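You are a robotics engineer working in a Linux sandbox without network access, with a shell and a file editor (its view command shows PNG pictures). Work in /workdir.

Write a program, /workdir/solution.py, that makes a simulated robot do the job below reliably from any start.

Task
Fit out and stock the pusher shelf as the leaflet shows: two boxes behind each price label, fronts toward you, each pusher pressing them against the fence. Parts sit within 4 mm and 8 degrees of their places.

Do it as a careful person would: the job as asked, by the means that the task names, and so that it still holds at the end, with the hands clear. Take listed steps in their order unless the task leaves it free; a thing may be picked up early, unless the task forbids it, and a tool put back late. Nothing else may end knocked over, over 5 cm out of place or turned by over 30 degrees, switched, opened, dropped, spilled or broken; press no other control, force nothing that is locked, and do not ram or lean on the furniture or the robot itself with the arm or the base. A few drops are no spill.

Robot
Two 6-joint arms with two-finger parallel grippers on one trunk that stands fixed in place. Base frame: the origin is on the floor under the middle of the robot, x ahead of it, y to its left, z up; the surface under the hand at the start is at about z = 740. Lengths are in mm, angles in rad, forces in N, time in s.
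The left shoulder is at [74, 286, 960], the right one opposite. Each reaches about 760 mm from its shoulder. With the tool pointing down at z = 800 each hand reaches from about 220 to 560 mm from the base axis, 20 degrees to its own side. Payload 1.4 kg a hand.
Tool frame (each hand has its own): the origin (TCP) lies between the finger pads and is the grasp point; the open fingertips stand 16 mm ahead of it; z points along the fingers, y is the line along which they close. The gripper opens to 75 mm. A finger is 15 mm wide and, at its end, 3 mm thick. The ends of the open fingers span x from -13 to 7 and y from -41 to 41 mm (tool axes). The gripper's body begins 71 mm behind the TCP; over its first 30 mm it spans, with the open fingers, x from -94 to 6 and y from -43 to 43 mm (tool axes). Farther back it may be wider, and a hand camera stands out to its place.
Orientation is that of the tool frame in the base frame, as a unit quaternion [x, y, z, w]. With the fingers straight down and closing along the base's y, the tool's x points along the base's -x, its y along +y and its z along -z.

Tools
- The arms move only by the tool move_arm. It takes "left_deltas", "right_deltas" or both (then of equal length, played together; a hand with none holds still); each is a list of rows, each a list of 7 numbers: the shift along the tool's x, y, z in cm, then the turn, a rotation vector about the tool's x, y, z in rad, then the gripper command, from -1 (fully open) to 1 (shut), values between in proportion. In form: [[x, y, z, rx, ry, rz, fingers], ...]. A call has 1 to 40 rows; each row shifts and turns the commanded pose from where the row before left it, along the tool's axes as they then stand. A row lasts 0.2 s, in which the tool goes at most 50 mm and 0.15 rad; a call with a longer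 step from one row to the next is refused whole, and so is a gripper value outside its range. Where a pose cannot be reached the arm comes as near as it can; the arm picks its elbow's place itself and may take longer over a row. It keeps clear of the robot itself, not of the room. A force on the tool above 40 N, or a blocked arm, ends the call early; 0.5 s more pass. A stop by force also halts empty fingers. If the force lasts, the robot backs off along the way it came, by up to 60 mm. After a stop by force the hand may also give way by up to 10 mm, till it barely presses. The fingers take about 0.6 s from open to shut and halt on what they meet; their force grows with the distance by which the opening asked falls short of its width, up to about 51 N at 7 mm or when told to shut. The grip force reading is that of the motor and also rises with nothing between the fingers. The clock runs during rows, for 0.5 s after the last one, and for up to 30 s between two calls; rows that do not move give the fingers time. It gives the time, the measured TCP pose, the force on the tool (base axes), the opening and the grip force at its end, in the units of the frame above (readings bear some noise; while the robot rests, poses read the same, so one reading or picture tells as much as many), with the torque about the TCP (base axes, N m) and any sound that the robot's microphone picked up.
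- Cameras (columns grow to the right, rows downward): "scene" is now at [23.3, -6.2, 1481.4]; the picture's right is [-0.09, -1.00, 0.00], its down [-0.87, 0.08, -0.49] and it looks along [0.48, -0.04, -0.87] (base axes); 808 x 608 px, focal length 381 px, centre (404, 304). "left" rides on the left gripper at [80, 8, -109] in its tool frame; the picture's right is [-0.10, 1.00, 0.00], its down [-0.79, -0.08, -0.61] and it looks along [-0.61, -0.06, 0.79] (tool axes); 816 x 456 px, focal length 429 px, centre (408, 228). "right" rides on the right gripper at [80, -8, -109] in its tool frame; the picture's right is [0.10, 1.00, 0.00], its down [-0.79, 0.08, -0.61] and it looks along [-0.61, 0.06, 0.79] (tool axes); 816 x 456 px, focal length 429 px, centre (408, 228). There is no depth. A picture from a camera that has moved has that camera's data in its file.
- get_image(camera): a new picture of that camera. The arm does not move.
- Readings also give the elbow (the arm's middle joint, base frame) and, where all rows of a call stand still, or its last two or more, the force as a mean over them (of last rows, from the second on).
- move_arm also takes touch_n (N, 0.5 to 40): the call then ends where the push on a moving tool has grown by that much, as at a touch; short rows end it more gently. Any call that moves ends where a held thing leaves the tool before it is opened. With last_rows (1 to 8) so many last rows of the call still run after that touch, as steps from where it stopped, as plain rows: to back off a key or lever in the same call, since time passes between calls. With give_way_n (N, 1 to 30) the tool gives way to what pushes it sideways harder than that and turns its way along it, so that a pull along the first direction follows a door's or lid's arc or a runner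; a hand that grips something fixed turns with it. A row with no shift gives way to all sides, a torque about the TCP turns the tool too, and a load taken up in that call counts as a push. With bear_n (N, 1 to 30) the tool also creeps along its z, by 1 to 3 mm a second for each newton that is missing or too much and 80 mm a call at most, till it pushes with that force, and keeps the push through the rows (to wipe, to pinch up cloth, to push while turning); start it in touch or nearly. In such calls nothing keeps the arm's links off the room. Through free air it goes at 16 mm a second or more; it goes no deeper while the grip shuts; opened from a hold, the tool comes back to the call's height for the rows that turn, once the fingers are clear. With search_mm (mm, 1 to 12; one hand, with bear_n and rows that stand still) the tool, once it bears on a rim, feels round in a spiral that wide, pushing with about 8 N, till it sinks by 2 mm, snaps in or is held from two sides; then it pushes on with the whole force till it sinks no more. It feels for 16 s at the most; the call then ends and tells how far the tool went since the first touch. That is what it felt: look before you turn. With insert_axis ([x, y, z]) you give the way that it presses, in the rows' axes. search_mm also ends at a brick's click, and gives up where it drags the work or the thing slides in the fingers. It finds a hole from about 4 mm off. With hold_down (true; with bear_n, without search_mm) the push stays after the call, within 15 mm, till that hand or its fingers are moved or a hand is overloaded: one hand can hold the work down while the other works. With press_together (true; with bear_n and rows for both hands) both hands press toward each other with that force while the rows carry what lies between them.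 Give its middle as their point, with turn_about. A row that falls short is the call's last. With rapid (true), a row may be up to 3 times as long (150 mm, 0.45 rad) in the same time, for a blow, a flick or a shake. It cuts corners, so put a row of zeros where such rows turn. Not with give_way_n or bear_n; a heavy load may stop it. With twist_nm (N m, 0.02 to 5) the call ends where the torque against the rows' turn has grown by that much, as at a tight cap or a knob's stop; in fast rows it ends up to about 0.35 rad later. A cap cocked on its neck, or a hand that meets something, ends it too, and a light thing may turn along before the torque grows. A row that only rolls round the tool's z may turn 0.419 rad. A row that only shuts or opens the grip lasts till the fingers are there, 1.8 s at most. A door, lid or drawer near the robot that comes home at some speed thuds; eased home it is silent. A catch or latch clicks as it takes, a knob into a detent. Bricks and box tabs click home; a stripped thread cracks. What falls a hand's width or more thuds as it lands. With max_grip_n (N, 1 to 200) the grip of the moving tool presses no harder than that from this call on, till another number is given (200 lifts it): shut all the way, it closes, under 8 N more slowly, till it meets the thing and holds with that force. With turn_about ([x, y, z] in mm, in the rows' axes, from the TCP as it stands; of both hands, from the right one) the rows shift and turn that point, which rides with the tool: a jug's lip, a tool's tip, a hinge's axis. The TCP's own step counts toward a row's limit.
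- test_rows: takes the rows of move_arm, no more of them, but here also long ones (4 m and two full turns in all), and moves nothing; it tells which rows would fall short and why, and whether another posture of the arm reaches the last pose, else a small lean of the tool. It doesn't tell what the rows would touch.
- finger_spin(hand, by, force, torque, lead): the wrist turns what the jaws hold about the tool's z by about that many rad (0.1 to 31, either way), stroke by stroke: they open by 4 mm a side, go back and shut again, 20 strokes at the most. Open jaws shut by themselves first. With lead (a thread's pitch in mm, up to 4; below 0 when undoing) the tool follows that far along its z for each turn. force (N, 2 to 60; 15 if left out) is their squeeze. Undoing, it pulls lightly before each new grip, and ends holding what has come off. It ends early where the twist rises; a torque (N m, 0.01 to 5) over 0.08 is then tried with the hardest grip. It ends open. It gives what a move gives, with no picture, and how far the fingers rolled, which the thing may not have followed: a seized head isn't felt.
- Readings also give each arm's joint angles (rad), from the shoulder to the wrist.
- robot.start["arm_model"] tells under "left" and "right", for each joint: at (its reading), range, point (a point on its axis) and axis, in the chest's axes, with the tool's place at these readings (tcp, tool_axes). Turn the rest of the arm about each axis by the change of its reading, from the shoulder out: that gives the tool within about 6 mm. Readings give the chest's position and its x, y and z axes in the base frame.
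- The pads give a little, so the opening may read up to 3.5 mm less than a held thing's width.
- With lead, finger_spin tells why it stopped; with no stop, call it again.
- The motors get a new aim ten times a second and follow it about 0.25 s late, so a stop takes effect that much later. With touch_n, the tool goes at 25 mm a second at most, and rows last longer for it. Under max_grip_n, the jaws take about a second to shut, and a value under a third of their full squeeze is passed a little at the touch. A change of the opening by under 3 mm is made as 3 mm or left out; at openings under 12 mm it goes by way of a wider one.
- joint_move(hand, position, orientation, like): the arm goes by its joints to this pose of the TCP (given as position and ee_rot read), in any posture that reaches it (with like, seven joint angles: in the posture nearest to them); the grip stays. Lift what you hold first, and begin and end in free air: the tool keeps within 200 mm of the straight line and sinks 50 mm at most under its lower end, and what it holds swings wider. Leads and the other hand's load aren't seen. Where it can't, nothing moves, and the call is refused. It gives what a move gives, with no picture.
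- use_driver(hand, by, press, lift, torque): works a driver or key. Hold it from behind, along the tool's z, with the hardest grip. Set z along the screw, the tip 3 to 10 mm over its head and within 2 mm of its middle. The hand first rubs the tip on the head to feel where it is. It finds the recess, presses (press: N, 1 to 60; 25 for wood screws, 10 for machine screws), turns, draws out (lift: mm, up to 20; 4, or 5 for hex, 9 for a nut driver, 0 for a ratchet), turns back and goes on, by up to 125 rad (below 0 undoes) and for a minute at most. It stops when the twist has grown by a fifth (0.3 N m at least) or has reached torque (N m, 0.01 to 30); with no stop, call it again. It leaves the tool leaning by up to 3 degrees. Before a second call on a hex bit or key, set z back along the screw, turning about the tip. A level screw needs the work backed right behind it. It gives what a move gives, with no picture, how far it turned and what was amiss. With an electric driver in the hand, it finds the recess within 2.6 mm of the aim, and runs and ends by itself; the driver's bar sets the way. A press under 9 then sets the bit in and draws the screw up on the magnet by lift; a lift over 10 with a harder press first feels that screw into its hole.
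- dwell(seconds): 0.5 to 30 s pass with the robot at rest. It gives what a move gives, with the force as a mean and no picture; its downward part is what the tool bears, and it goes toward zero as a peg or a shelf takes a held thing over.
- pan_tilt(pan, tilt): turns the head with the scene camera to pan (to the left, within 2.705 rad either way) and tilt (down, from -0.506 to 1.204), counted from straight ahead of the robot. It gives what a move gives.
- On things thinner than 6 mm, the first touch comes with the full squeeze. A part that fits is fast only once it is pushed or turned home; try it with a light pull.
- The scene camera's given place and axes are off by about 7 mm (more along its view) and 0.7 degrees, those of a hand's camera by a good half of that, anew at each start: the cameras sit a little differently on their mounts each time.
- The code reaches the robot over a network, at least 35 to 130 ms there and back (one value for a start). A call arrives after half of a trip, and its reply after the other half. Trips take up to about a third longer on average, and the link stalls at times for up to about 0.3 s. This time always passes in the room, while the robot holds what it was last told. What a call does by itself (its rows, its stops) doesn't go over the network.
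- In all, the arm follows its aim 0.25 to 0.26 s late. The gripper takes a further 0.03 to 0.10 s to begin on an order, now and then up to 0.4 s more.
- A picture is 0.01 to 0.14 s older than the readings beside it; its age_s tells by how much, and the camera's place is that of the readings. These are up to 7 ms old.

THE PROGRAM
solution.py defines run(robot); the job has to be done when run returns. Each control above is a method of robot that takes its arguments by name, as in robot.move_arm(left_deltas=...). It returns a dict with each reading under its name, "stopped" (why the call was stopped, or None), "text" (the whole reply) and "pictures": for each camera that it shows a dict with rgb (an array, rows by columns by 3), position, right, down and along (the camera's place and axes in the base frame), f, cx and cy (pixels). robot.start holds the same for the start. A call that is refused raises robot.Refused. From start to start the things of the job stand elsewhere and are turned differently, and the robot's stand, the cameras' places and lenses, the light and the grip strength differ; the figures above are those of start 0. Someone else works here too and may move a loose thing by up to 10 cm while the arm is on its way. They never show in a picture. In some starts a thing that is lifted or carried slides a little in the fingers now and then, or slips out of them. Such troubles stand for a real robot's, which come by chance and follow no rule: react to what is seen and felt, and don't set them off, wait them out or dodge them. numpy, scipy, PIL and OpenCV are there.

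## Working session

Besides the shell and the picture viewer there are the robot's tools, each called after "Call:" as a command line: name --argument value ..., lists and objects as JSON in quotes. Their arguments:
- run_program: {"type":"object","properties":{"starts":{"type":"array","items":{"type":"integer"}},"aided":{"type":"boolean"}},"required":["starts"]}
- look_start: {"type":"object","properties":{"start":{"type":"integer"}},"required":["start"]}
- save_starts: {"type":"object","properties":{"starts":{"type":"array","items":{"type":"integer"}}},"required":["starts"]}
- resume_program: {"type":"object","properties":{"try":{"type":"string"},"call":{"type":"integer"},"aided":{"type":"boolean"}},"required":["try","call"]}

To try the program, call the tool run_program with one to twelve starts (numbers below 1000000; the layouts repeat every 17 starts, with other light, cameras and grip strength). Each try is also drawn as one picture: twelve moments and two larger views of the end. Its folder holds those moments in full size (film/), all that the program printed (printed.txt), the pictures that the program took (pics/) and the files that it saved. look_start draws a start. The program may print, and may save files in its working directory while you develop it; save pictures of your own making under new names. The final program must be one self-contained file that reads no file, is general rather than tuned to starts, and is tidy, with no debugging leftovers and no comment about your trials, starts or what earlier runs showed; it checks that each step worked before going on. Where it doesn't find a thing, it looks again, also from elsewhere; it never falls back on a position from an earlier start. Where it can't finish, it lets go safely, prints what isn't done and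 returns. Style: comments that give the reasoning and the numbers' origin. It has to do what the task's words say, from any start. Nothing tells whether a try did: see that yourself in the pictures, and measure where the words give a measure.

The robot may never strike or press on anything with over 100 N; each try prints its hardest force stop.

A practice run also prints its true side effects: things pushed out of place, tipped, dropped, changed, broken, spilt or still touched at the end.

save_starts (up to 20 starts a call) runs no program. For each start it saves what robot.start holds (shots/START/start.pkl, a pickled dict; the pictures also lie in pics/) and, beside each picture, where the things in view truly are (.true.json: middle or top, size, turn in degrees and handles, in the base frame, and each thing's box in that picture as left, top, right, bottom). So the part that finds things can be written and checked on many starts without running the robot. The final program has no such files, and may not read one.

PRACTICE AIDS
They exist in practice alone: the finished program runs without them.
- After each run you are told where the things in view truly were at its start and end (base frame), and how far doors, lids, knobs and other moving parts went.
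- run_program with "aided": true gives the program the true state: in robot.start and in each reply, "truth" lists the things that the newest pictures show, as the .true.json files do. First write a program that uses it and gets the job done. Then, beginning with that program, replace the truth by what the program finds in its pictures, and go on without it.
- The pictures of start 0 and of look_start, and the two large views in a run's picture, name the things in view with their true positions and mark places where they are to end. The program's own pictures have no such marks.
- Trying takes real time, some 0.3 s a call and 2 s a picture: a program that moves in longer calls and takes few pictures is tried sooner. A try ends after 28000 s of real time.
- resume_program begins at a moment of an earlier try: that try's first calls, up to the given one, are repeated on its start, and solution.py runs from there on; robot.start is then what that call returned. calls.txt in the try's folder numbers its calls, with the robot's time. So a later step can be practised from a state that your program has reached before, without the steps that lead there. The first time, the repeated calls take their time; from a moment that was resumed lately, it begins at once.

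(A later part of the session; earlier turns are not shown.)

```bash
cd /workdir; cat src/e_planning.py
```

```text
# ------------------------------------------------------------------ room to move

TIGHT, ROOMY, WIDE = 1, 6, 14                   # clearances: the least, the wanted, and in travel


def skin(solids, gap=7):
    """Points along the edges of eight-cornered solids, and more thinly over their faces."""
    points = []
    for corners in solids:
        cube = corners.reshape(2, 2, 2, 3)
        counts = [int(np.linalg.norm(np.diff(cube, axis=k), axis=-1).max() / gap) + 1 for k in range(3)]
        index = np.indices(np.add(counts, 1)).reshape(3, -1).T
        outer = ((index == 0) | (index == counts)).sum(1)
        share = (index / counts)[(outer > 1) | ((outer == 1) & ((index % 3 == 0).sum(1) > 1))]
        weights = np.stack([1 - share, share], -1)
        points.append(np.einsum("ni,nj,nk,ijkc->nc", *weights.swapaxes(0, 1), cube))
    return np.vstack(points)


@functools.cache
def hand_points(opening):
    return skin(hand_solids(opening))


@functools.cache
def own_points(kind):
    return skin([block(*zip(s.min(0), s.max(0))) for s in SHAPES[kind].solids])


def solids_of(things):
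    return [put(t.T, s) for t in things for s in t.shape.solids]


class Relief:
    """Heights of solids that stand on the table, grown by a clearance. What is clear of them
    can also rise straight up."""

    CORNER, CELLS = np.array([-100, -850]), np.array([1100, 1700])      # a cell is 1 mm wide

    def __init__(self, solids):
        height = np.full(self.CELLS, TABLE, np.float32)
        for corners in solids:
            cells = self.cells(corners)
            low, high = cells.min(0), cells.max(0) + 1
            inside = cv2.fillConvexPoly(np.zeros(high - low, np.uint8),
                                        cv2.convexHull((cells - low)[:, ::-1].astype(np.int32)), 1) > 0
            faces = ConvexHull(corners).equations
            faces = faces[faces[:, 2] > 0.3]
            xy = self.CORNER + low + np.argwhere(inside)
            top = (-(xy @ faces[:, :2].T + faces[:, 3]) / faces[:, 2]).min(1)
            patch = height[low[0]:high[0], low[1]:high[1]]
            patch[inside] = np.maximum(patch[inside], top)
        self.heights = {c: cv2.dilate(height, np.ones((2 * c + 1,) * 2)) for c in (TIGHT, ROOMY, WIDE)}

    def cells(self, points):
        return (points[..., :2] - self.CORNER + 0.5).astype(int).clip(0, self.CELLS - 1)

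    def gap(self, T, points, clearance=TIGHT):
        """For each pose, how high the lowest of its points stays above the relief."""
        P = put_all(T, points)
        at = self.cells(P)
        return (P[..., 2] - self.heights[clearance][at[..., 0], at[..., 1]]).min(-1)


# The robot's own stand: its plate, the post of the head and the feet of the arms.
STAND = [block((-80, 160), (-425, 425), (TABLE, 895)), block((-80, 0), (-45, 45), (TABLE, 1500))]
STAND += [block((0, 125), (300 * s - 60, 300 * s + 60), (TABLE, 1000)) for s in (-1, 1)]


def detours(arm, q):
    """Postures above q by which a move can leave it or come to it."""
    T = links(arm.side, q)[3]
    out = T[:3, 3] * [1, 1, 0] - [60, 300 * arm.side, 0]
    out /= np.linalg.norm(out)
    found = [q]
    for up in (40, 90, 160):
        for back in (0, 15, 35, 60, 100, -40):
            raised = solve_joints(arm.side, pose(np.array([0, 0, up]) - back * out) @ T)
            if joint_room(raised) > 0.03:
                found.append(raised)
                break
    return found + [q - [0, angle, 0, 0, 0, 0] for angle in (0.2, 0.45)]


def route(arm, goal, points, relief):
    """Postures that take the points of hand and load to the goal posture, or None. Only near its
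    two ends may the way come closer to things than the wide clearance."""
    ends = np.array([arm.true_links(q)[3] for q in (arm.q, goal)])
    # Where the hand now is, it may well seem to touch what it has just left; it must not get deeper.
    least = min(relief.gap(ends[0], points) - 1, 0)

    def clear(a, b):
        q = a + (b - a) * np.linspace(0, 1, int(np.abs(b - a).sum() / 0.03) + 2)[:, None]
        T = arm.true_links(q)[3]
        far = np.minimum(*(np.abs((T - end)[:, :2]).dot([150, 150, 150, 1]).max(1) for end in ends)) > 25
        return (relief.gap(T, points) > (least if a is arm.q else 0)).all() and (relief.gap(T[far], points, WIDE) > (30 if arm.held else WIDE)).all()

    starts = [q for q in detours(arm, arm.q) if clear(arm.q, q)]
    goals = [q for q in detours(arm, goal) if clear(q, goal)]
    for a, b in sorted(itertools.product(starts, goals),
                       key=lambda p: np.linalg.norm(np.diff([arm.q, *p, goal], axis=0), axis=1).sum()):
        # Half way it may pass higher, or farther from the stand, where a long thing has room to turn.
        half = (a + b) / 2
        outward = solve_joints(arm.side, shift(x=100) @ links(arm.side, half)[3])
        for middle in ([], [half - [0, 0.3, 0, 0, 0, 0]], [outward]):
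            way = [a] + middle + [b]
            if joint_room(np.array(way)).min() > -0.02 and all(map(clear, way, way[1:])):
                return [q for q, last in zip(way + [goal], [arm.q] + way) if q is not last]
    return None


def looks_at(arm, target, distances):
    """Reachable tool poses whose camera has the target in the part of its picture that the
    fingers leave free."""
    ray = arm.mount[:3, :3] @ [0, -0.27, 0.96]
    T = np.array([pose(target) @ turn(2, yaw * DEG) @ turn(1, -tilt * DEG) @ turn(0, roll * DEG) @ DOWN
                  @ pose(-arm.mount[:3, 3] - distance * ray)
                  for yaw in range(-180, 180, 20) for tilt in (-20, 0, 15, 30)
                  for roll in (-30, -15, 0, 15, 30) for distance in distances])
    return T[arm.room(T) > 0.1]


# ------------------------------------------------------------------ choosing grips

# Ways to pinch: quarter turns from closing across the thickness, the width between the pads,
# offsets along the thing, and the height of the TCP. Fence and strip are taken high, so that the
# fingertips stay above the shelf's walls and the fingers' thick part above the dividers.
# A soap box swings in the fingers unless it is held over its middle.
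PINCHES = {
    "divider": [(0, 2.9, (0, 25, 50), 49)],
    "fence": [(0, 3.6, range(0, 100, 10), 44)],
    "strip": [(0, 10.8, range(0, 100, 15), 30)],
    "rose": [(0, 42, (0,), 66)],
    "tea": [(0, 42, (0,), 66)],
    "plaster": [(0, 40, (0, 12), 74), (1, 66, (0,), 76)],
}
PICK_PLAY = (26, 14)                            # by how much the fingers open beyond the width
RISE = 45                                       # lifts the fingertips clear of any of these things
RELAY_COST = 6                                  # of setting a thing down on the way, as against awkward grips
TIP = 15                                        # from the TCP to the fingertips


class Grip:
    """The tool's pose in a thing's axes as it takes hold (`take`) and once the thing lies flat
    between the pads (`T`). The two differ for a slanted pinch, which lengthens the reach: it has
    one pad over a top edge and the other fingertip against a face."""

    def __init__(self, kind, quarters, width, offset, height, tilt, slant=0):
        top = SHAPES[kind].high[2]
        self.width, self.tilt, self.slant, self.depth = width, tilt, slant, top - height + TIP - 0.55 * abs(slant)
        self.edge = turn(2, quarters * np.pi / 2) @ shift(offset, np.sign(slant) * width / 2, top)
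        self.take, self.T, self.span = self.pose_at(slant), self.pose_at(0), self.span_at(slant)
        self.release = max(width + (8 if width > 20 else 4), 13)     # the gripper skips narrower ones
        self.cost = (offset / (12 if kind in LANES else 45)) ** 2 + (tilt / 30) ** 2 + abs(slant) / 4 + quarters % 2

    def span_at(self, slant):
        return (self.width + self.depth * np.sin(np.abs(slant) * DEG)) / np.cos(slant * DEG)

    def pose_at(self, slant):
        return (self.edge @ turn(0, slant * DEG) @ shift(0, -np.sign(self.slant) * self.span_at(slant) / 2, TIP - self.depth)
                @ turn(1, -self.tilt * DEG) @ DOWN)

    def held_at(self, opening):
        """The tool's pose on the thing; the opening tells how much of a slant is left."""
        slants = np.linspace(0, self.slant, 36)
        return self.pose_at(slants[np.abs(self.span_at(slants) - opening).argmin()])


@functools.cache
def grips_for(kind, awkward=False):
    """Awkward grips, slanted or off the middle, only serve to bring a box to a better place."""
    slants, shares = ((0, 10, 15, 20, 25, 30, 35, 40), (0.35, 0.7)) if awkward else ((0,), ())

    def both_ways(values):
        return sorted({s * v for v in values for s in (-1, 1)})

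    return [Grip(kind, quarters + half, width, offset, height, tilt, slant)
            for quarters, width, offsets, height in PINCHES[kind] for half in (0, 2)
            for offset in both_ways([*offsets, *np.multiply(shares, SHAPES[kind].high[quarters])])
            for tilt in (-30, -25, -20, -10, 0, 10, 20, 30, 40, 50) for slant in both_ways(slants)]


def hover(arm, T, rise, astride=False):
    """Tool poses above T, and the lean (degrees) that they need to stay in reach, or inf.
    Fingers that are astride a thing have to come and go in the plane of their pads."""
    leans = np.array([0, 6, 12, 18])
    T = T[..., None, :, :]
    up = [0, 0, 1] - astride * T[..., :3, 1] * T[..., 2:3, 1]
    up *= rise / np.linalg.norm(up, axis=-1, keepdims=True)
    above = pose(T[..., :3, 3] + up, (turn(1, -leans * DEG) @ T)[..., :3, :3])
    reached = arm.room(above) > 0.05
    first = reached.argmax(-1)
    return (np.take_along_axis(above, first[..., None, None, None], -3)[..., 0, :, :],
            np.where(reached.any(-1), leans[first], np.inf))


class Stop:
    """A pose T at which a thing is left; the hand comes to it from `rise` above and `beyond`
    farther from the robot. A box is slid on from there to `end`."""

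    def __init__(self, T, rise=RISE, beyond=0, cost=0.0, exact=False, end=None):
        self.T, self.rise, self.beyond, self.cost, self.exact, self.end = T, rise, beyond, cost, exact, end


def reach_costs(arm, poses, holds, rise, exact=False, astride=False):
    """Cost of each tool pose on a thing (columns) at each pose of it (rows); inf where out of reach."""
    T = poses[:, None] @ np.array(holds)
    room = arm.room(T)
    cost = np.full(room.shape, np.inf)
    ok = room > 0.06
    cost[ok] = 0.15 / room[ok] + hover(arm, T[ok], rise, astride)[1] * (1000 if exact else 0.15)
    return np.where(cost < 100, cost, np.inf)


class Planner:
    """Finds how to bring one thing to a goal among the others, by way of the table if it has to
    change hands or be turned further than a wrist can."""

    def __init__(self, arms, thing, others, ground):
        self.arms, self.thing, self.ground = arms, thing, ground
        self.others, self.itself = Relief(others), Relief(solids_of([thing]))

    def access(self, arm, T, rise, opening, astride=False):
        """Cost of the closeness to other things on the way down to T; inf if the hand touches."""
        above = hover(arm, T, rise, astride)[0]
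        way, points = np.array([blend(T, above, k) for k in (0, 0.3, 0.6, 1)]), hand_points(round(opening))
        if self.others.gap(way, points).min() < 2:
            return np.inf
        return 2 * (self.others.gap(way, points, ROOMY).min() < 10)

    def opening(self, arm, grip):
        """The widest opening with which the hand gets astride the thing and nothing else, and its cost."""
        T = self.thing.T @ grip.take
        for k, play in enumerate(PICK_PLAY):
            opening = min(grip.span + play, 75)
            shutting = [hand_points(round(width)) for width in np.arange(grip.span + 3, opening, 5)]
            if self.itself.gap(T, hand_points(round(opening))) > 2 and all(self.others.gap(T, p) > 0 for p in shutting):
                cost = self.access(arm, T, RISE, opening, True) + k
                if cost < np.inf:
                    return opening, cost
        return 0, np.inf

    def leaving(self, arm, grip, stop):
        """Cost of letting go at a stop."""
        if self.itself.gap(self.thing.T @ grip.T, hand_points(60)) < 2:
            return np.inf
        return self.access(arm, stop.T @ grip.T, stop.rise, grip.release)

    def ways(self, grips, stops=None):
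        """The cheapest (cost, arm, grip, stop) to let go at one of the stops; without stops, to
        take the thing where it is."""
        found, holds = [], [g.T if stops else g.take for g in grips]
        places = stops or [Stop(self.thing.T)]
        for arm in self.arms:
            costs = np.vstack([reach_costs(arm, s.T[None], holds, s.rise, s.exact, not stops) + s.cost for s in places])
            costs += [g.cost + arm.mishaps[g] for g in grips]
            done = set()
            for k in np.argsort(costs, None)[:np.isfinite(costs).sum()]:
                stop, grip = places[k // len(grips)], grips[k % len(grips)]
                if grip not in done and len(done) < 200:
                    extra = self.leaving(arm, grip, stop) if stops else self.opening(arm, grip)[1]
                    if extra < np.inf:
                        found.append((costs.flat[k] + extra, arm, grip, stop))
                        done.add(grip)
        return sorted(found, key=lambda way: way[0])

    def spots(self):
        """Free poses on the part of the table that is known to be there."""
        low, high = self.ground.min(0), self.ground.max(0)
        T = standing(*np.mgrid[low[0]:high[0]:22, low[1]:high[1]:40, 0:2 * np.pi:np.pi / 8].reshape(3, -1))
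        shape = self.thing.shape
        foot = block(*zip(shape.low[:2], shape.high[:2]), [0])
        rim = ConvexHull(self.ground).equations
        corners = put_all(T, foot)[..., :2]
        T = T[(corners @ rim[:, :2].T + rim[:, 2] < 0).all((1, 2))]
        base = skin([block(*zip(shape.low[:2] - 8, shape.high[:2] + 8), (0, 1))])
        return T[self.others.gap(T, base, ROOMY) > -1]

    def resting_place(self, arm, hold, wish):
        """A stop on the table near the wished pose for the thing as it is held, or None."""
        spots = np.vstack([wish[None], self.spots()])
        costs = reach_costs(arm, spots, [hold], RISE)[:, 0] + np.abs(spots - wish)[:, :2].dot([1, 1, 0, 0.02]).sum(1)
        for k in np.argsort(costs)[:min(np.isfinite(costs).sum(), 500)]:
            if self.access(arm, spots[k] @ hold, RISE, arm.release) < np.inf:
                return Stop(spots[k])
        return None

    def first_leg(self, goals, limit):
        """The cost of getting to one of the goals, and the hand, grip and stop of the first carry
        toward it, or None. No way by the table is sought that would cost more than the limit."""
        grips = grips_for(self.thing.kind)
        takes, gives = self.ways(grips), self.ways(grips, goals)
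        if not takes and self.thing.kind in LANES:
            takes = self.ways(grips_for(self.thing.kind, awkward=True))
        direct = [(a[0] + b[0], *b[1:]) for a in takes for b in gives if a[1:3] == b[1:3]]
        best = min(direct, key=lambda way: way[0], default=None)
        limit = min(limit, best[0]) if best else limit
        if takes and gives and limit > takes[0][0] + gives[0][0] + RELAY_COST:
            return self.relay(takes, gives, limit) or best
        return best

    def relay(self, takes, gives, limit):
        """The cost, hand and grip among `takes`, and the spot on the table, that best lead on to `gives`."""
        spots = self.spots()
        legs = [np.hstack([reach_costs(way[1], spots, [way[2].T], RISE) + way[0] for way in ways[:60]])
                for ways in (takes, gives)]
        # Clearance is dear to work out, so it is added only for the pair that looks best so far.
        checked = [np.zeros(leg.shape, bool) for leg in legs]
        for _ in range(1500):
            total = legs[0].min(1) + legs[1].min(1) + RELAY_COST
            if not len(total) or total.min() >= limit:
                break
            at = total.argmin()
            pair = [leg[at].argmin() for leg in legs]
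            if all(c[at, k] for c, k in zip(checked, pair)):
                return total[at], *takes[pair[0]][1:3], Stop(spots[at])
            for leg, c, k, ways in zip(legs, checked, pair, (takes, gives)):
                if not c[at, k]:
                    _, arm, grip, _ = ways[k]
                    leg[at, k] += self.access(arm, spots[at] @ grip.T, RISE, min(grip.width + PICK_PLAY[0], 75))
                    c[at, k] = True
        return None

    def shove(self, distance, overrun, fixed):
        """The hand and the two tool poses between which its shut fingers move a pusher by this
        distance along its track, or None. The fingertips reach 16 mm down its plate. The soft arm
        has to be sent beyond the mark, and springs on by up to `overrun` when the pusher gives.
        `fixed` is the relief without the boxes that go along with the pusher."""
        lean, aside, roll = np.mgrid[0:51:7, -30:31:15, -105:106:35].reshape(3, -1) * DEG
        T = self.thing.T @ shift(z=78) @ turn(1, -lean) @ turn(0, aside) @ turn(2, roll) @ DOWN @ shift(z=-15)
        points, backs, sign = hand_points(0), np.arange(6, 44, 2), np.sign(distance)
        clear = np.array([self.itself.gap(shift(-sign * b) @ T, points, ROOMY) > 0 for b in backs])
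        back = backs[clear.argmax(0)]
        starts = shift(-sign * back) @ T
        ends = shift(distance + sign * ROOMY) @ starts
        # The farther back the tips have to stay, the more of a ramp the finger is to the plate's edge.
        costs = np.where(clear.any(0), back / 4 + 2 * (lean ** 2 + aside ** 2), np.inf)
        found = []
        for arm in self.arms:
            reach = costs + np.maximum(*(reach_costs(arm, P, [pose()], 35)[:, 0] for P in (starts, shift(overrun) @ ends)))
            for k in np.argsort(reach)[:min(np.isfinite(reach).sum(), 150)]:
                way = np.array([blend(starts[k], ends[k], share) for share in np.linspace(0, 1, 12)])
                if self.others.gap(way, points, ROOMY).min() > 4:
                    found.append((reach[k], arm, starts[k], ends[k]))
                    break
                if self.others.gap(way[0], points) > 1 and fixed.gap(way, points).min() > 1:
                    touching = (self.others.gap(way, points) < 1).sum()
                    found.append((reach[k] + 5 + touching, arm, starts[k], ends[k]))
        return min(found, key=lambda way: way[0])[1:] if found else None


def seat_goals(shelf, kind, y=0):
    """Where a part sits in the shelf. Dividers and the fence fit either way round. Each is brought
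    down on the side of its seat that is away from the pushers, which stand only 3 mm from the fence."""
    x, yaws, beyond = {"divider": (POCKET_X, (0, 180), 8), "fence": (FENCE_X, (-90, 90), -14),
                       "strip": (RIB_X, (-90,), -5)}[kind]
    return [Stop(shelf.T @ standing(x, y, yaw * DEG, FLOOR), 30, beyond, exact=True) for yaw in yaws]


def lane_goals(shelf, kind, front):
    """Where a box may be lowered into its lane, to end with its front at x = front. At the end of
    the arm's reach it leans toward the robot, far less than the 24 degrees at which it would tip.
    It then ends farther back, where it is in the way of the finger that frees the pusher."""
    half, height = SHAPES[kind].high[1:]

    def at(back, lean):
        return shelf.T @ shift(front + back, LANES[kind], DECK) @ turn(1, -lean * DEG) @ standing(half, 0, -np.pi / 2, 0)

    places = [(gap + height * np.sin(lean * DEG), lean) for lean in (0, 4, 8, 12, 15) for gap in (0, 4, 9, 17)]
    return [Stop(at(back, lean), 64, 0, (back / 10) ** 2 + lean / 6, True, at(0, 0)) for back, lean in places]
```

```bash
cd /workdir; grep -n "STEP\|leg\|slipped\|NOT THERE\|not where" runs/024_start78/log.txt | cut -c1-220 | tail -60
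```

```text
182:[415 685] leg left tea [478.6 193.  740.    0.    0.  -96.1] [  0.   0.  66. 180.  10. 180.] 0 relay [362.4 -26.8 740.    0.    0.  -90. ]
191:[446 727] STEP front tea box
192:[446 727] leg right tea [364.  -28.2 740.   -0.    0.  -90.2] [  0.   0.  66. 180.  10.  -0.] 0 goal [ 519.3 -114.1  762.     0.     0.   -90.8]
212:[493 790] STEP front plaster box
213:[493 790] leg left plaster [482.2 365.9 740.   -0.   -0.  167.3] [  0.   0.  74. 180.  10.  -0.] 0 relay [384.4  13.2 740.    0.    0.  135. ]
222:[527 837] STEP front plaster box
223:[527 837] leg right plaster [387.6  11.1 740.   -0.   -0.  135. ] [  0.   0.  74. 180.   0.  -0.] 0 goal [ 517.  -214.1  762.     0.     0.   -90.8]
244:[574 904] STEP front rose box
245:[574 904] leg right rose [ 387.6  162.6  740.     0.     0.  -106.6] [  0.   0.  66. 180.  30.  -0.] 0 goal [521.1  11.9 762.    0.    0.  -90.8]
266:[622 964] STEP back tea box
267:[622 964] leg left tea [662.4 243.  740.   -0.   -0.   93. ] [  0.   0.  77. 180.  20.  -0.] 20 relay [384.4 -66.8 740.    0.    0.  112.5]
279:[659 1014] STEP back tea box
280:[659 1014] leg right tea [385.6 -70.  740.   -0.   -0.  112.3] [  0.   0.  66. 180. -10. 180.] 0 goal [ 599.1 -115.2  764.9    8.     0.   -90.8]
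295:[691 1066]    NOT THERE tea [ 221.6 -509.9  740.     0.    -0.   -74. ]
317:[731 1157] STEP back tea box
318:[731 1157] leg right tea [325.   -2.2 740.   -0.    0.  136.8] [  0.   0.  66. 180.   0. 180.] 0 goal [ 599.7 -115.2  766.4   12.     0.   -90.8]
329:[756 1207]    NOT THERE tea [ 213.6 -537.2  740.     0.     0.   -74.6]
338:[774 1238]    NOT THERE tea [305.9 -22.  740.    0.   -0.  -43.4]
344:[786 1260] STEP back tea box
345:[786 1260] leg right tea [289.2 -20.7 740.    0.   -0.  -43.6] [  0.   0.  66. 180.  30.  -0.] 0 goal [ 594.9 -115.1  764.9    8.     0.   -90.8]
355:[806 1297]    NOT THERE tea [ 247.6 -533.5  740.    -0.     0.   -52.6]
364:[823 1329]    NOT THERE tea [305.  -21.9 740.    0.   -0.  -43.6]
370:[835 1349]    NOT THERE tea [302.9 -25.6 740.    0.    0.  -43.1]
377:[848 1370] STEP back tea box
378:[848 1370] leg right tea [290.1 -21.1 740.    0.   -0.  -43.4] [  0.   0.  66. 180.  20.  -0.] 0 goal [ 600.5 -115.2  766.4   12.     0.   -90.8]
388:[868 1406]    NOT THERE tea [ 219.5 -523.5  740.     0.     0.   -56.5]
398:[885 1434]    NOT THERE tea [307.1 -21.  740.    0.   -0.  -43.4]
405:[898 1456] STEP back plaster box
406:[898 1456] leg left plaster [574.7 353.5 740.    0.    0.  -99.1] [  0.   0.  74. 180.   0. 180.] 0 relay [364.   93.2 740.    0.    0.  -45. ]
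423:[944 1523]    NOT THERE tea [ 223.7 -538.3  740.    -0.     0.   -67.4]
433:[961 1552] STEP back plaster box
434:[961 1552] leg right plaster [363.7  96.4 740.    0.    0.  -45.2] [  0.   0.  74. 180. -10. 180.] 0 goal [ 583.9 -215.   763.4    4.     0.   -90.8]
462:[1019 1635]    NOT THERE tea [ 221.8 -529.9  740.     0.     0.   -62.8]
484:[1061 1722] STEP back rose box
485:[1061 1722] leg left rose [563.6 209.3 740.    0.    0.  -80.2] [  0.   0.  66. 180. -30.  -0.] 0 goal [610.4  10.7 766.4  12.    0.  -90.8]
515:[1121 1804]    NOT THERE tea [ 218.5 -532.2  740.     0.    -0.   -79. ]
521:[1130 1823] STEP back tea box
522:[1130 1823] leg right tea [304.  -45.6 740.    0.    0.  -43.5] [  0.   0.  66. 180. -10. 180.] 0 goal [ 599.3 -115.2  764.9    8.     0.   -90.8]
531:[1149 1854]    NOT THERE tea [ 208.5 -525.8  740.     0.    -0.   -65.5]
539:[1166 1884] STEP back tea box
540:[1166 1884] leg right tea [315.1 -12.1 740.   -0.   -0.  -42.9] [  0.   0.  66. 180.  30.  -0.] 0 goal [ 594.8 -115.1  764.9    8.     0.   -90.8]
550:[1188 1920]    NOT THERE tea [ 209.9 -528.6  740.     0.    -0.   -74.4]
560:[1207 1952]    NOT THERE tea [299.7 -28.3 740.    0.    0.  -43.5]
564:[1213 1965] STEP back tea box
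565:[1213 1965] leg right tea [285.  -26.8 740.    0.    0.  -43.4] [  0.   0.  66. 180.  20.  -0.] 0 goal [ 600.4 -115.2  766.4   12.     0.   -90.8]
576:[1236 2003]    NOT THERE tea [ 225.4 -532.6  740.     0.    -0.   -78.1]
582:[1245 2022] STEP back tea box
583:[1245 2022] leg right tea [301.5 -44.1 740.    0.   -0.  -43.6] [  0.   0.  66. 180.   0. 180.] 0 goal [ 600.6 -115.2  766.4   12.     0.   -90.8]
592:[1264 2053]    NOT THERE tea [ 217.3 -538.7  740.     0.     0.   -75.8]
600:[1277 2076] STEP back tea box
601:[1277 2076] leg right tea [302.1 -44.7 740.    0.    0.  -43.5] [  0.   0.  66. 180. -10. 180.] 0 goal [ 600.4 -115.2  764.9    8.     0.   -90.8]
612:[1300 2114]    NOT THERE tea [ 211.  -525.4  740.     0.    -0.   -78. ]
621:[1318 2145]    NOT THERE tea [299.3 -27.5 740.    0.   -0.  -43.6]
628:[1331 2169]    NOT THERE tea [329.8   1.2 740.    0.    0.  -42.8]
635:[1348 2204]    NOT THERE tea [ 250.1 -122.5  740.    -0.    -0.   -97.6]
651:[1383 2279]    NOT THERE tea [318.5 -32.2 740.    0.   -0.  -43.6]
654:[1389 2291] STEP back tea box
655:[1389 2291] leg right tea [287.9 -24.2 740.    0.   -0.  -43.3] [  0.   0.  66. 180.  10.  -0.] 0 goal [ 603.6 -115.3  767.4   15.     0.   -90.8]
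663:[1405 2317] STEP back tea box
664:[1405 2317] leg right tea [280.7 -28.4 740.    0.   -0.  -43.5] [  0.   0.  66. 180.  10. 180.] 0 goal [ 604.2 -115.3  767.4   15.     0.   -90.8]
```

```bash
cd /workdir; sed -n 165,200p runs/024_start78/log.txt | cut -c1-260; echo ......; sed -n 266,318p runs/024_start78/log.txt | cut -c1-260; sed -n 655,695p runs/024_start78/calls.txt | cut -c1-200
```

```text
[372 611] STEP lock the plaster pusher
[376 622]   look r sh0.66/384 pu0.57/67 pu0.50/120 pu0.54/172 di0.73/61 di0.71/130 di0.69/205 di0.71/92 fe0.58/106 st0.80/69 te0.40/42 corr [ 0.96  0.12 -0.29 -0.03  0.08  0.06]  w=0.0
[379 628] shove right [-20.02  -1.21  -4.93] [-11.2  -1.9   0.1]
[380 629] shove right [-5.35 -1.58 -4.55] [0.5 0.1 0.1]
[381 630] shove right [ 1.61 -0.65 -2.96] [ 1.2  3.2 -0.4]
[386 639] survey: pushers [np.float64(134.5), np.float64(134.5), np.float64(134.5)] missing []
[386 639] STEP front tea box
[386 639] leg left tea [480.2 195.4 740.    0.   -0.  -95.6] [  0.   0.  66. 180.   0. 180.] 0 relay [ 384.4   13.2  740.     0.     0.  -112.5]
[390 651]   look l sh0.56/216 pu0.65/61 di0.78/143 fe0.66/75 st0.82/62 ro0.58/151 ro0.61/117 te0.75/88 te0.62/40 corr [-0.62 -0.99  0.17  0.33 -0.12  0.06] true-est [2.6 0.2 0. ] dyaw 0.6 tilt 0 (est 0) w=67.9
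[393 654]   look l sh0.53/139 pu0.63/69 di0.75/123 fe0.66/45 st0.82/34 ro0.56/155 ro0.63/144 te0.73/112 te0.62/29 corr [-0.56 -0.15 -0.13  0.11 -0.06  0.1 ] true-est [2.4 0.2 0. ] dyaw 0.6 tilt 0 (est 0) w=67.9
[400 661]    at grip [ 0.41 -0.15 -1.07  0.04  0.27 -0.07] 0.6
[403 664]    bias opening 41.8
[405 668]    SAID stopped in row 5 (left hand): the held thing left the tool; the commanded pose is now the measured one ['stopped in row 5 (left hand): the held thing left the tool; the commanded pose is now the measured one']
[411 678] survey: pushers [np.float64(134.5), np.float64(134.5), np.float64(134.5)] missing []
[413 684]    RESTING 0.5
[415 685]   look l sh0.52/333 pu0.50/70 pu0.42/55 di0.75/138 di0.79/141 di0.80/55 fe0.54/145 st0.74/124 ro0.74/56 ro0.67/50 te0.67/41 te0.55/148 pl0.57/140 pl0.67/120 corr [-0.21 -0.38  0.19 -0.14 -0.13 -0.16] true-est [0.5 0.4 0. ] dyaw 0.3 tilt 0 (est 0) w=1
[415 685] STEP front tea box
[415 685] leg left tea [478.6 193.  740.    0.    0.  -96.1] [  0.   0.  66. 180.  10. 180.] 0 relay [362.4 -26.8 740.    0.    0.  -90. ]
[419 693]   look l sh0.58/259 pu0.63/66 di0.80/154 di0.79/27 fe0.64/122 st0.82/91 ro0.57/171 ro0.65/103 te0.66/22 te0.76/84 corr [ 0.36 -0.06 -0.38  0.05  0.13 -0.02] true-est [1.4 0.7 0. ] dyaw -0.0 tilt 0 (est 0) w=67.9
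[421 696]    RESTING 0.9
[423 697]   look l sh0.56/171 pu0.58/47 di0.76/148 fe0.64/72 st0.85/46 ro0.55/171 ro0.68/150 te0.75/116 corr [ 0.16 -0.14 -0.05  0.07  0.02  0.02] true-est [1.  0.8 0. ] dyaw -0.0 tilt 0 (est 0) w=67.9
[428 702]    at grip [ 1.01 -0.36  0.6   0.03 -0.05  0.04] 0.66
[431 706]    bias opening 41.8
[437 712]    slide [-0.03  0.04 -0.04] 0.11 0.93
[437 712]   look l sh0.61/188 di0.72/76 di0.78/126 di0.77/57 fe0.64/177 st0.84/98 corr [-0.24 -0.53  0.42  0.08 -0.11 -0.01] true-est [0.7 0.8 0. ] dyaw -0.1 tilt 1 (est 1) w=41.8
[446 727] survey: pushers [np.float64(134.5), np.float64(134.5), np.float64(134.5)] missing []
[446 727] STEP front tea box
[446 727] leg right tea [364.  -28.2 740.   -0.    0.  -90.2] [  0.   0.  66. 180.  10.  -0.] 0 goal [ 519.3 -114.1  762.     0.     0.   -90.8]
[450 738]   look r sh0.61/216 di0.72/128 fe0.63/206 st0.74/104 ro0.44/72 ro0.54/111 te0.74/82 te0.56/96 corr [ 0.56  0.81 -0.72  0.02  0.08 -0.01] true-est [-0.5  2.1  0. ] dyaw 0.2 tilt 0 (est 0) w=68.4
[452 741]    RESTING 0.8
[454 742]   look r sh0.57/175 di0.74/98 di0.70/21 fe0.62/222 st0.80/141 ro0.43/70 ro0.66/51 te0.75/110 te0.62/60 corr [ 0.55 -0.38 -0.38  0.06  0.07 -0.02] true-est [-2.   1.5  0. ] dyaw 0.1 tilt 0 (est 0) w=68.4
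[460 748]    at grip [-0.21 -0.58 -0.19 -0.02 -0.08 -0.02] 0.83
[463 752]    bias opening 41.8
[469 758]    slide [-0.01  0.04  0.01] 0.05 0.92
[469 758]   look r sh0.67/98 pu0.52/114 pu0.62/68 di0.74/24 di0.62/131 corr [-1.41 -0.96  0.35 -0.01 -0.08 -0.13] true-est [-2.  -0.5  0.6] dyaw -0.2 tilt 1 (est 1) w=41.8
[474 764]    slide [-0.    0.08  0.05] 0.14 0.9
......
[622 964] STEP back tea box
[622 964] leg left tea [662.4 243.  740.   -0.   -0.   93. ] [  0.   0.  77. 180.  20.  -0.] 20 relay [384.4 -66.8 740.    0.    0.  112.5]
[626 974]   look l sh0.54/159 pu0.62/61 di0.73/95 di0.79/35 fe0.59/18 st0.80/20 ro0.49/170 te0.59/114 corr [-0.28  0.19 -0.79  0.    0.19  0.01] true-est [-1.3  0.9  0. ] dyaw -0.3 tilt 0 (est 0) w=74.9
[628 976]    RESTING 1.1
[630 977]   look l sh0.50/99 di0.70/63 ro0.47/203 te0.67/159 corr [-0.39 -0.01 -0.25  0.05  0.02  0.01] true-est [-0.9  0.6  0. ] dyaw -0.1 tilt 0 (est 0) w=74.9
[637 984]    at grip [ 0.38 -0.    0.29 -0.06  0.01  0.12] 0.3
[640 987]    bias opening 45.6
[642 989]    bias opening 42.7
[644 994]    RESTING 1.0
[647 997]    RESTING 0.7
[649 998]    slide [ 0.    0.04 -0.01] 0.05 0.92
[649 998]   look l sh0.31/48 pu0.55/59 pu0.44/32 di0.81/35 fe0.61/134 st0.76/69 te0.64/93 ro0.68/70 corr [ 0.59  0.06  0.04 -0.05  0.02 -0.16] true-est [-1.6 -1.9 11.5] dyaw -1.6 tilt 1 (est 1) w=42.7
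[659 1014] survey: pushers [np.float64(134.5), np.float64(134.5), np.float64(134.5)] missing []
[659 1014] STEP back tea box
[659 1014] leg right tea [385.6 -70.  740.   -0.   -0.  112.3] [  0.   0.  66. 180. -10. 180.] 0 goal [ 599.1 -115.2  764.9    8.     0.   -90.8]
[663 1023]   look r sh0.51/215 fe0.67/228 st0.75/167 te0.66/49 ro0.64/137 ro0.53/69 te0.76/91 corr [-0.08 -0.   -0.43  0.06 -0.08 -0.12] true-est [ 4.  -1.2  0. ] dyaw -0.5 tilt 0 (est 0) w=67.7
[666 1026]   look r sh0.49/172 fe0.58/281 st0.83/126 te0.61/52 ro0.59/103 ro0.64/28 te0.70/126 corr [-0.77  0.05  0.4  -0.01 -0.1  -0.13] true-est [ 2.6 -0.7 -0. ] dyaw -0.4 tilt 0 (est 0) w=67.7
[669 1030]    at grip [ 0.13  0.55 -0.34  0.03 -0.02 -0.29] 0.64
[672 1033]    bias opening 41.8
[674 1040]    SAID stopped in row 16 (right hand): the held thing left the tool; the commanded pose is now the measured one ['stopped in row 16 (right hand): the held thing left the tool; the commanded pose is now the measured one']
[679 1047]    RESTING 1.1
[681 1048]    found tea 0.45 False
[681 1048] TILTED {'name': 'tea soap box', 'centre': [322.0, -13.0, 761.0], 'size': [118.0, 42.0, 82.0], 'yaw': 137.0, 'tilt': 90, 'foot_top_z': [740.0, 782.0]}
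[681 1048]   OFF tea None true-est [-266.8  431.7   22. ] dyaw -23.6 tilt 0 (est 0)
[681 1048] survey: pushers [np.float64(134.5), np.float64(134.5), np.float64(134.5)] missing []
[684 1054]   look r sh0.67/142 di0.67/54 fe0.54/94 st0.72/109 te0.76/48 pl0.71/50 ro0.67/51 te0.13/154 corr [ 0.54 -1.1  -0.03  0.19  0.1  -0.  ] true-est [-225.4  450.9   22. ] dyaw -27.3 tilt 0 (est 0) w=19.9
[687 1061]   look r te0.10/156 corr [0. 0. 0. 0. 0. 0.] true-est [-232.5  443.7   22. ] dyaw -26.3 tilt 0 (est 0) w=19.9
[689 1065]    RESTING 0.6
[691 1066]   look r te0.12/186 corr [0. 0. 0. 0. 0. 0.] true-est [-297.1  398.8   22. ] dyaw -16.8 tilt 0 (est 0) w=19.9
[691 1066]    NOT THERE tea [ 221.6 -509.9  740.     0.    -0.   -74. ]
[693 1076]    RESTING 0.5
[695 1076]   look r sh0.61/138 pu0.60/34 di0.69/122 fe0.57/24 st0.64/18 pl0.70/33 corr [-0.65 -0.13 -0.03 -0.07 -0.12 -0.08]  w=19.9
[695 1076]    found tea 0.24 False
[698 1081]   look r sh0.64/166 pu0.72/40 di0.57/71 fe0.65/162 st0.68/92 te0.76/35 ro0.68/88 ro0.55/110 pl0.68/72 corr [-0.15  0.64 -0.82 -0.02  0.02  0.13]  w=19.9
[698 1081]    found tea 0.37 False
[702 1092]    RESTING 0.7
[704 1093]   look l sh0.58/159 di0.75/155 fe0.64/35 st0.77/25 ro0.36/23 ro0.57/109 pl0.69/30 corr [-0.24 -0.18  0.01 -0.02 -0.12 -0.02]  w=49.4
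[704 1093]    found tea 0.16 False
[706 1097]    RESTING 0.8
[709 1104]    RESTING 1.1
[711 1105]   look r sh0.53/508 pu0.49/55 pu0.53/88 pu0.62/78 di0.82/50 di0.72/83 di0.81/80 di0.72/122 fe0.62/243 st0.69/173 te0.70/87 pl0.70/88 ro0.68/82 ro0.49/47 corr [-0.06 -0.64  0.39 -0.05  0.02  0.03]  w=19.9
[711 1105]    found tea 0.15 False
[716 1119]   look l sh0.63/209 pu0.64/48 di0.72/141 di0.82/50 di0.80/19 fe0.71/60 te0.78/36 ro0.75/81 ro0.60/134 pl0.64/36 corr [-0.42 -0.53  0.18  0.02 -0.22 -0.04]  w=49.4
[716 1119]    found tea 0.14 False
[720 1132]    RESTING 0.7
[722 1132]   look r  corr [0. 0. 0. 0. 0. 0.]  w=19.9
[722 1132]    found tea 0.29 False
[724 1142]    RESTING 1.1
[726 1143]   look r sh0.60/361 pu0.56/60 pu0.83/62 di0.66/32 di0.71/86 di0.67/117 fe0.67/164 st0.90/89 te0.71/91 pl0.77/47 ro0.68/36 corr [-0.39  0.2  -0.66 -0.01  0.07  0.06]  w=19.9
[726 1143]    found tea 0.5 False
[731 1157]   look l sh0.53/107 fe0.63/104 st0.82/66 te0.66/31 pl0.76/48 te0.41/142 corr [-0.21  0.05 -0.14 -0.   -0.1  -0.07] true-est [  1.4   6.4 -20. ] dyaw -0.5 tilt 90 (est 0) w=49.4
[731 1157] STEP back tea box
[731 1157] leg right tea [325.   -2.2 740.   -0.    0.  136.8] [  0.   0.  66. 180.   0. 180.] 0 goal [ 599.7 -115.2  766.4   12.     0.   -90.8]
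655 1006.6 s move_arm
656 1008.3 s move_arm
657 1012.9 s move_arm
658 1013.7 s move_arm
659 1013.8 s get_image
660 1017.2 s move_arm
661 1022.6 s move_arm
662 1023.4 s move_arm
663 1023.5 s get_image
664 1025.5 s move_arm
665 1026.3 s move_arm
666 1026.4 s get_image
667 1028.6 s move_arm
668 1029.4 s move_arm
669 1030.2 s move_arm
670 1032.4 s move_arm
671 1033.4 s move_arm
672 1033.5 s get_image
673 1035.1 s move_arm
674 1039.9 s move_arm
675 1040.8 s move_arm
676 1042.0 s move_arm
677 1043.0 s move_arm
678 1046.4 s move_arm
679 1047.2 s move_arm
680 1048.1 s move_arm
681 1048.2 s get_image
682 1052.9 s move_arm
683 1053.7 s move_arm
684 1053.8 s get_image
685 1059.8 s move_arm
686 1060.7 s move_arm
687 1060.8 s get_image
688 1064.5 s move_arm
689 1065.4 s move_arm
690 1066.2 s move_arm
691 1066.3 s get_image
692 1074.9 s move_arm
693 1075.7 s move_arm
694 1076.5 s move_arm
695 1076.6 s get_image
```

```bash
cd /workdir; cat src/f_finding.py
```

```text
# ------------------------------------------------------------------ finding things

KIT = {"strip": 1, "rose": 2, "tea": 2, "plaster": 2, "fence": 1, "divider": 4}    # plainest first
FOUND = 0.38                                    # real things rate 0.42 to 0.8, clutter up to 0.36
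UNMOVED = 0.1                                   # bonus of the place at which a thing was before

# Logarithms of red and of blue over green, measured against the table's colour.
TINTS = {"grey": (0, 0), "shelf": (-0.055, 0.08), "fence": (-0.07, 0.02), "pusher": (0.66, -0.9),
         "rose": (0.19, 0.1), "tea": (-0.155, -0.21), "plaster": (-0.13, 0.17), "strip": (-0.7, -0.88)}


def tint(rgb):
    log = np.log(np.maximum(rgb, 3))
    return log[..., [0, 2]] - log[..., 1:2]


@functools.cache
def edge_samples(kind):
    """Points on a shape's edges, with the edge's direction and the normals of the two faces that
    meet there. Short edges get more than their share, since they tell where a long thing ends."""
    rows = []
    for solid in SHAPES[kind].solids:
        part = Shape([solid])
        for a, b in part.corners[part.edges]:
            faces = part.planes[np.abs(part.planes @ np.c_[np.r_[a, 1], np.r_[b, 1]]).max(1) < 1e-3, :3]
            count = int(np.sqrt(np.linalg.norm(b - a)) / 1.6)
            rows += [(a + (b - a) * (k + 0.5) / count, b - a, *faces[:2]) for k in range(count)]
    return tuple(np.array(column, np.float32) for column in zip(*rows))


class Finder:
    """Searches a picture, of about 2 mm a pixel, for things that stand on the table."""

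    def __init__(self, view):
        self.view, self.field = view, view.edge_field(0.8)
        view.hidden[[0, -1]] = view.hidden[:, [0, -1]] = True   # stands for all outside the picture
        self.grid = np.indices(view.size).T.reshape(-1, 2)
        x, y, _ = view.on_level(self.grid, TABLE).T
        ahead = (np.abs(x - 480) < 220) & (np.abs(y) < 500) & ~view.hidden.ravel()     # mostly table
        tints = tint(cv2.GaussianBlur(view.image, (0, 0), 0.8))
        tints -= np.median(tints.reshape(-1, 2)[ahead], 0)
        nearest = np.argmin([((tints - np.float32(t)) ** 2).sum(-1) for t in TINTS.values()], 0)
        self.tinted = {kind: (nearest == k) & ~view.hidden for k, kind in enumerate(TINTS)}
        self.tinted["divider"] = self.tinted["leaflet"] = nearest <= 2

    def lookup(self, image, uv):
        u, v = np.moveaxis((uv + 0.5).astype(int).clip(0, self.view.size - 1), -1, 0)
        return image[v, u]

    def colour_share(self, kind, poses, taken):
        """How much of a thing has its colour at each pose. Dividers are as grey as the table; for
        them the table beside the foot is looked at too, which rules out the table's edge and legs."""
        across, up = {"fence": ([0], [0.6]), "divider": ([-2.5, 0, 2.5], [0, 1])}.get(kind, ([-0.6, 0.6], [1]))
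        points = block(np.linspace(-0.9, 0.9, 7), across, up) * SHAPES[kind].high
        uv = self.view.pixels(put_all(poses, points))
        shown = ~self.lookup(self.view.hidden, uv)
        right = self.lookup(self.tinted[kind] | (taken & (kind == "divider")), uv)
        return (right & shown).sum(1) / np.maximum(shown.sum(1), 0.7 * len(points))

    def edge_share(self, kind, poses, taken):
        """How well a thing's edges show at each pose, leaving out the pixels already taken."""
        X, along, *faces = edge_samples(kind)
        M = (inv(self.view.T) @ poses).astype(np.float32)
        P, along = put_all(M, X), along @ np.swapaxes(M[:, :3, :3], 1, 2)
        eye = inv(M)[:, :3, 3]
        facing = np.maximum(*(eye @ n.T - (n * X).sum(1) for n in faces)) > 0
        flat = P[..., :2] / np.maximum(P[..., 2:], 1)
        uv, tangent = self.view.centre + self.view.f * flat, along[..., :2] - flat * along[..., 2:]
        strength = -(self.lookup(self.field, uv) * doubled(tangent)).sum(-1) / ((tangent ** 2).sum(-1) + 1)
        counted = facing & ~self.lookup(taken, uv)
        return (strength * counted).sum(1) / np.maximum(counted.sum(1), 0.7 * facing.sum(1))

    def proposals(self, kind, taken, inside):
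        """Poses at which an edge in the picture is the middle of one of the thing's top edges."""
        shape = SHAPES[kind]
        near = cv2.dilate(self.tinted[kind].astype(np.uint8), np.ones((5, 5))) > 0
        at = self.grid[((np.linalg.norm(self.field, axis=2) > 0.3) & near & ~taken).ravel()]
        angle = np.arctan2(*self.lookup(self.field, at).T[::-1]) / 2
        a, b = (self.view.on_level(at + k * np.c_[-np.sin(angle), np.cos(angle)], TABLE + shape.high[2])
                for k in (0, 1))
        lines = standing(a[:, 0], a[:, 1], np.arctan2(*(b - a).T[1::-1]) % np.pi - np.pi)[inside(a)]
        sides = shape.corners[shape.corners[:, 2] == shape.high[2], 1]
        offsets = (sides.min(), sides.max()) if np.ptp(sides) > 5 else [sides.mean()]
        return np.vstack([lines @ turn(2, k * 3.5 / shape.high[0]) @ shift(y=-offset)
                          for k in range(-3, 4) for offset in offsets])

    def rate(self, thing, known, taken):
        """Fit a thing to the picture, and rate it by its edges and its colour."""
        view, camera = self.view, (self.view.T, self.view.C)
        thing.C, view.C = spread((6, 3, 0), (0, 0, 3)), spread(0.3, 0.05)
        match = fit(view, [thing], known + [thing], (2, 1.2, 0.7))[0][0]
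        view.T, view.C = camera
        edges, colour = (share(thing.kind, thing.T[None], taken)[0] for share in (self.edge_share, self.colour_share))
        return np.sqrt(max(match * edges * colour, 0))

    def search(self, kind, known, inside, earlier=()):
        """The rating of the best place for one more thing of this kind, and the thing there.
        `inside` tells at which points it may stand. One of the `earlier` things may come back,
        with a bonus for being where it was."""
        view, tips = self.view, np.outer([-1, 1], [SHAPES[kind].high[0], 0, 0])
        taken = view.hidden | view.cover(solids_of(known), 1)
        poses = self.proposals(kind, taken, inside)
        colours = self.colour_share(kind, poses, taken)
        poses, colours = poses[colours > 0.4], colours[colours > 0.4]
        scores = colours ** 2 * np.concatenate([self.edge_share(kind, part, taken)
                                                for part in np.array_split(poses, len(poses) // 3000 + 1)])
        found = [(self.rate(Thing(kind, old.T), known, taken) + UNMOVED, old) for old in earlier]
        for _ in range(min(len(poses), 6)):
            thing = Thing(kind, poses[scores.argmax()])
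            scores[np.abs(put_all(poses, tips) - put(thing.T, tips)).max((1, 2)) < 9] = -1
            found.append((self.rate(thing, known, taken), thing))
        return max(found, key=lambda rated: rated[0], default=(0.0, None))

    def shelf(self):
        """The shelf, from its three orange pushers, or None. A wooden floor has their colour too."""
        _, _, stats, centres = cv2.connectedComponentsWithStats(
            cv2.morphologyEx(self.tinted["pusher"].astype(np.uint8), cv2.MORPH_OPEN, np.ones((5, 5))))
        points = self.view.on_level(centres[1:][np.argsort(-stats[1:, cv2.CC_STAT_AREA])], TABLE + 58)
        points = points[(np.abs(points[:, :2] - [480, 0]) < [230, 450]).all(1)][:12]
        ys = np.array(list(LANES.values()))
        for left, middle, right in itertools.permutations(points, 3):
            T = standing(*middle[:2], np.arctan2(*(left - right)[1::-1]) - np.pi / 2) @ shift(-PUSHER_X, -ys[1])
            if np.abs(put(T, block([PUSHER_X], ys, [58])) - [left, middle, right]).max() < 12:
                shelf = Thing("shelf", T)
                if locate(self.view, shelf, [shelf], 12, 3)[0] > 0.45:
                    return Thing("shelf", shelf.T)
        return None

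    def pusher_travel(self, rest):
        """How far back a pusher stands from its pose at rest, or None if it is hidden. Seen from
        the front, the top of its plate is the last orange along its track."""
        travels = np.arange(-10, PUSHER_LOCK + 20)
        tops = put_all(rest @ shift(travels), block([0], (-10, 0, 10), [SHAPES["pusher"].high[2]]))
        orange = self.lookup(self.tinted["pusher"], self.view.pixels(tops)).mean(1) > 0.5
        return float(np.clip(travels[orange].max() - 3, 0, PUSHER_LOCK)) if orange.sum() > 1 else None


def facing(view, thing, things):
    """1 if the thing's front is where its pose has it, -1 if opposite, 0 if this picture can't tell."""
    def shown(x, y, z):
        points = put(thing.T, block(x, y, z))
        uv = view.pixels(points)
        seen = view.shows(uv) & (view.cast(uv, things)[0] > put(inv(view.T), points)[:, 2] - 2)
        return sample(view.image, uv), seen

    (long, half, top), eye = thing.shape.high, put(inv(thing.T), view.T[:3, 3])
    side = np.sign(eye[1])
    if thing.kind == "plaster":
        # Both faces bear the same print, but the name on the lid stands 3.5 mm behind the middle.
        x = np.linspace(-0.65, 0.65, 40) * long
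        (back, a), (front, b) = (shown(x, s * np.arange(2.5, 8), [top]) for s in (1, -1))
        if (a & b).sum() < 60:
            return 0
        darker = np.log(front[a & b].mean() / back[a & b].mean())
        return np.sign(darker) if abs(darker) > 0.06 else 0
    if abs(eye[1]) < 0.3 * np.linalg.norm(eye):                 # print fades at a glancing angle
        return 0
    if thing.kind == "strip":
        # Three white labels lie on its green front, one before each lane.
        x = side * (np.array(list(LANES.values()))[:, None] + np.linspace(-16, 16, 9)).ravel()
        (label, a), (green, b) = (shown(x + d, [side * half], (10, 14, 18)) for d in (0, side * 50))
        if (a & b).sum() < 20:
            return 0
        whiter = (tint(label) - tint(green))[a & b, 1].mean()
        return -side if whiter > 0.3 else side if whiter < 0.1 else 0
    # A soap box has bold print in front and small print behind. In blots of 2.5 to 7 mm the
    # brightness varies by 7 to 18 % on the one and by up to 3 % on the other.
    x = np.arange(7 - long, long - 7)
    colours, seen = shown(x, [side * half], np.arange(7, top - 7))
    seen = binary_erosion(seen.reshape(len(x), -1), iterations=7, border_value=1)
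    if seen.sum() < 1200:
        return 0
    light = np.log(colours.mean(1) + 3).reshape(seen.shape) * seen
    fine, coarse = (gaussian_filter(light, mm)[seen] / gaussian_filter(1.0 * seen, mm)[seen] for mm in (2.5, 7))
    bold = np.std(fine - coarse)
    return -side if bold > 0.055 else side if bold < 0.04 else 0


def seating(view, thing, things, rim):
    """1 if a part sits in the seat that its pose gives, -1 if an end is still up on the rim (the
    pose then follows it), 0 if this picture can't tell."""
    seat, camera, results = thing.T, (view.T, view.C), []
    for a, b in itertools.product((0, rim), repeat=2):
        view.T, view.C = camera
        thing.T = seat @ shift(z=(a + b) / 2) @ turn(1, (a - b) / (2 * thing.shape.high[0]))
        thing.C = spread((2, 0.7, 0.7), (1, 0.2, 0.3))
        match, count = fit(view, [thing], things, (2, 1.2, 0.7))
        results.append((match[0] * (count[0] > 60), thing.T))
    view.T, view.C = camera
    seated, raised = results[0], max(results[1:], key=lambda r: r[0])
    note("   seating", np.array([r[0] for r in results]))
    sure = abs(seated[0] - raised[0]) > 0.08 and max(seated[0], raised[0]) > 0.45
    thing.T = raised[1] if sure and raised[0] > seated[0] else seat
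    return np.sign(seated[0] - raised[0]) * sure


class World:
    """What is known of the things on the table."""

    def __init__(self, finder):
        self.shelf = finder.shelf()
        check(self.shelf, "the shelf is not in sight")
        self.pushers, self.parts = {lane: Thing("pusher", self.pusher_at(lane, 0)) for lane in LANES}, []
        rating, self.leaflet = finder.search("leaflet", [self.shelf], lambda p: self.within(p, 250, 550, 300))
        check(rating > FOUND, "the leaflet is not in sight")
        self.ground = put(self.shelf.T, self.shelf.shape.corners)[:, :2]    # points known to lie on the table

    @property
    def things(self):
        return [self.shelf, self.leaflet, *self.pushers.values(), *self.parts]

    def solids(self, without=None):
        return STAND + solids_of(t for t in self.things if t is not without)

    def within(self, points, near, far, aside):
        x, y, _ = put(inv(self.shelf.T), points).T
        return (near < x) & (x < far) & (np.abs(y) < aside)

    def travel(self, lane):
        """How far a lane's pusher stands back from its rest."""
        return (inv(self.shelf.T) @ self.pushers[lane].T)[0, 3] - PUSHER_X

    def pusher_at(self, lane, travel):
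        return self.shelf.T @ shift(PUSHER_X + travel, LANES[lane])

    def boxes_in(self, lane):
        """The boxes that stand in a lane, from the back to the front."""
        return sorted((t for t in self.parts if t.home and t.kind == lane), key=lambda t: -t.T[0, 3])

    def close_up(self, lane):
        """Move a lane's boxes as far forward as its pusher must have pushed them."""
        limit = PUSHER_X + self.travel(lane) + SHAPES["pusher"].low[0]
        for box in self.boxes_in(lane):
            x, y = (inv(self.shelf.T) @ box.T)[:2, 3]
            if x > limit - box.shape.high[1]:
                x = limit - box.shape.high[1]
                box.T = self.shelf.T @ standing(x, y, -np.pi / 2, DECK)
            limit = x - box.shape.high[1]

    def missing(self):
        return list((collections.Counter(KIT) - collections.Counter(t.kind for t in self.parts)).elements())

    def refine(self, view, used, wanted=None, reach=9):
        """Fit the camera and these things together, the wanted one after a search within `reach`.
        Returns each thing's match and number of points."""
        before = {t: t.T for t in used}
        if wanted:
            locate(view, wanted, self.things, reach, reach / 2.5)
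            before[wanted] = wanted.T if reach > 9 else before[wanted]
        for t in used:
            t.C = (None if t is self.shelf else spread((1.5, 0.3, 0), 0) if t.kind == "pusher" else
                   spread(1, (1.5, 0.3, 0.5)) if t.home else
                   spread((4, 4, 0), (0, 0, 2)) / (9 if t.inspected and t is not wanted else 1))
        found = dict(zip(used, zip(*fit(view, used, self.things, expected=before))))
        for t, (match, count) in found.items():
            # What sits in a seat or on a track is better known from that than from a picture.
            if t.kind == "pusher" or (t.home and t.kind not in LANES) or match < 0.34 or count < 30:
                t.T = before[t]
        return found

    def find_missing(self, finder, earlier=()):
        """Search a picture for the parts that are not accounted for."""
        for kind in self.missing():
            rating, thing = finder.search(kind, self.things, lambda p: self.within(p, -260, 320, 640),
                                          [t for t in earlier if t.kind == kind and t not in self.parts])
            note("   found", kind, rating, thing in earlier)
            if rating > FOUND:
                self.parts.append(thing)

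    def check_front(self, view, thing):
        """Turn a thing's pose round if its print shows it to be wrong. Returns what `facing` does."""
        sign = facing(view, thing, self.things) if thing.kind in PRINTED else 1
        if sign < 0:
            thing.T = thing.T @ turn(2, np.pi)
        return sign

    def survey(self, finder):
        """Bring everything up to date from a picture of the head camera."""
        earlier, self.parts = [t for t in self.parts if not t.on_shelf], [t for t in self.parts if t.on_shelf]
        for lane, pusher in self.pushers.items():
            travel = finder.pusher_travel(self.pusher_at(lane, 0))
            if travel is not None:
                pusher.T = self.pusher_at(lane, PUSHER_LOCK if travel > PUSHER_LOCK - 8 else travel * (travel > 8))
            self.close_up(lane)
        self.find_missing(finder, earlier)
        self.refine(finder.view, self.things)
        # What this picture doesn't show is still in the way until a closer look says otherwise.
        for thing in earlier:
            if thing not in self.parts and thing.kind in self.missing():
                thing.inspected = False
                self.parts.append(thing)

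    def note_ground(self, thing):
        ground = np.vstack([self.ground, put(thing.T, thing.shape.corners)[:, :2]])
        self.ground = ground[ConvexHull(ground).vertices]
```

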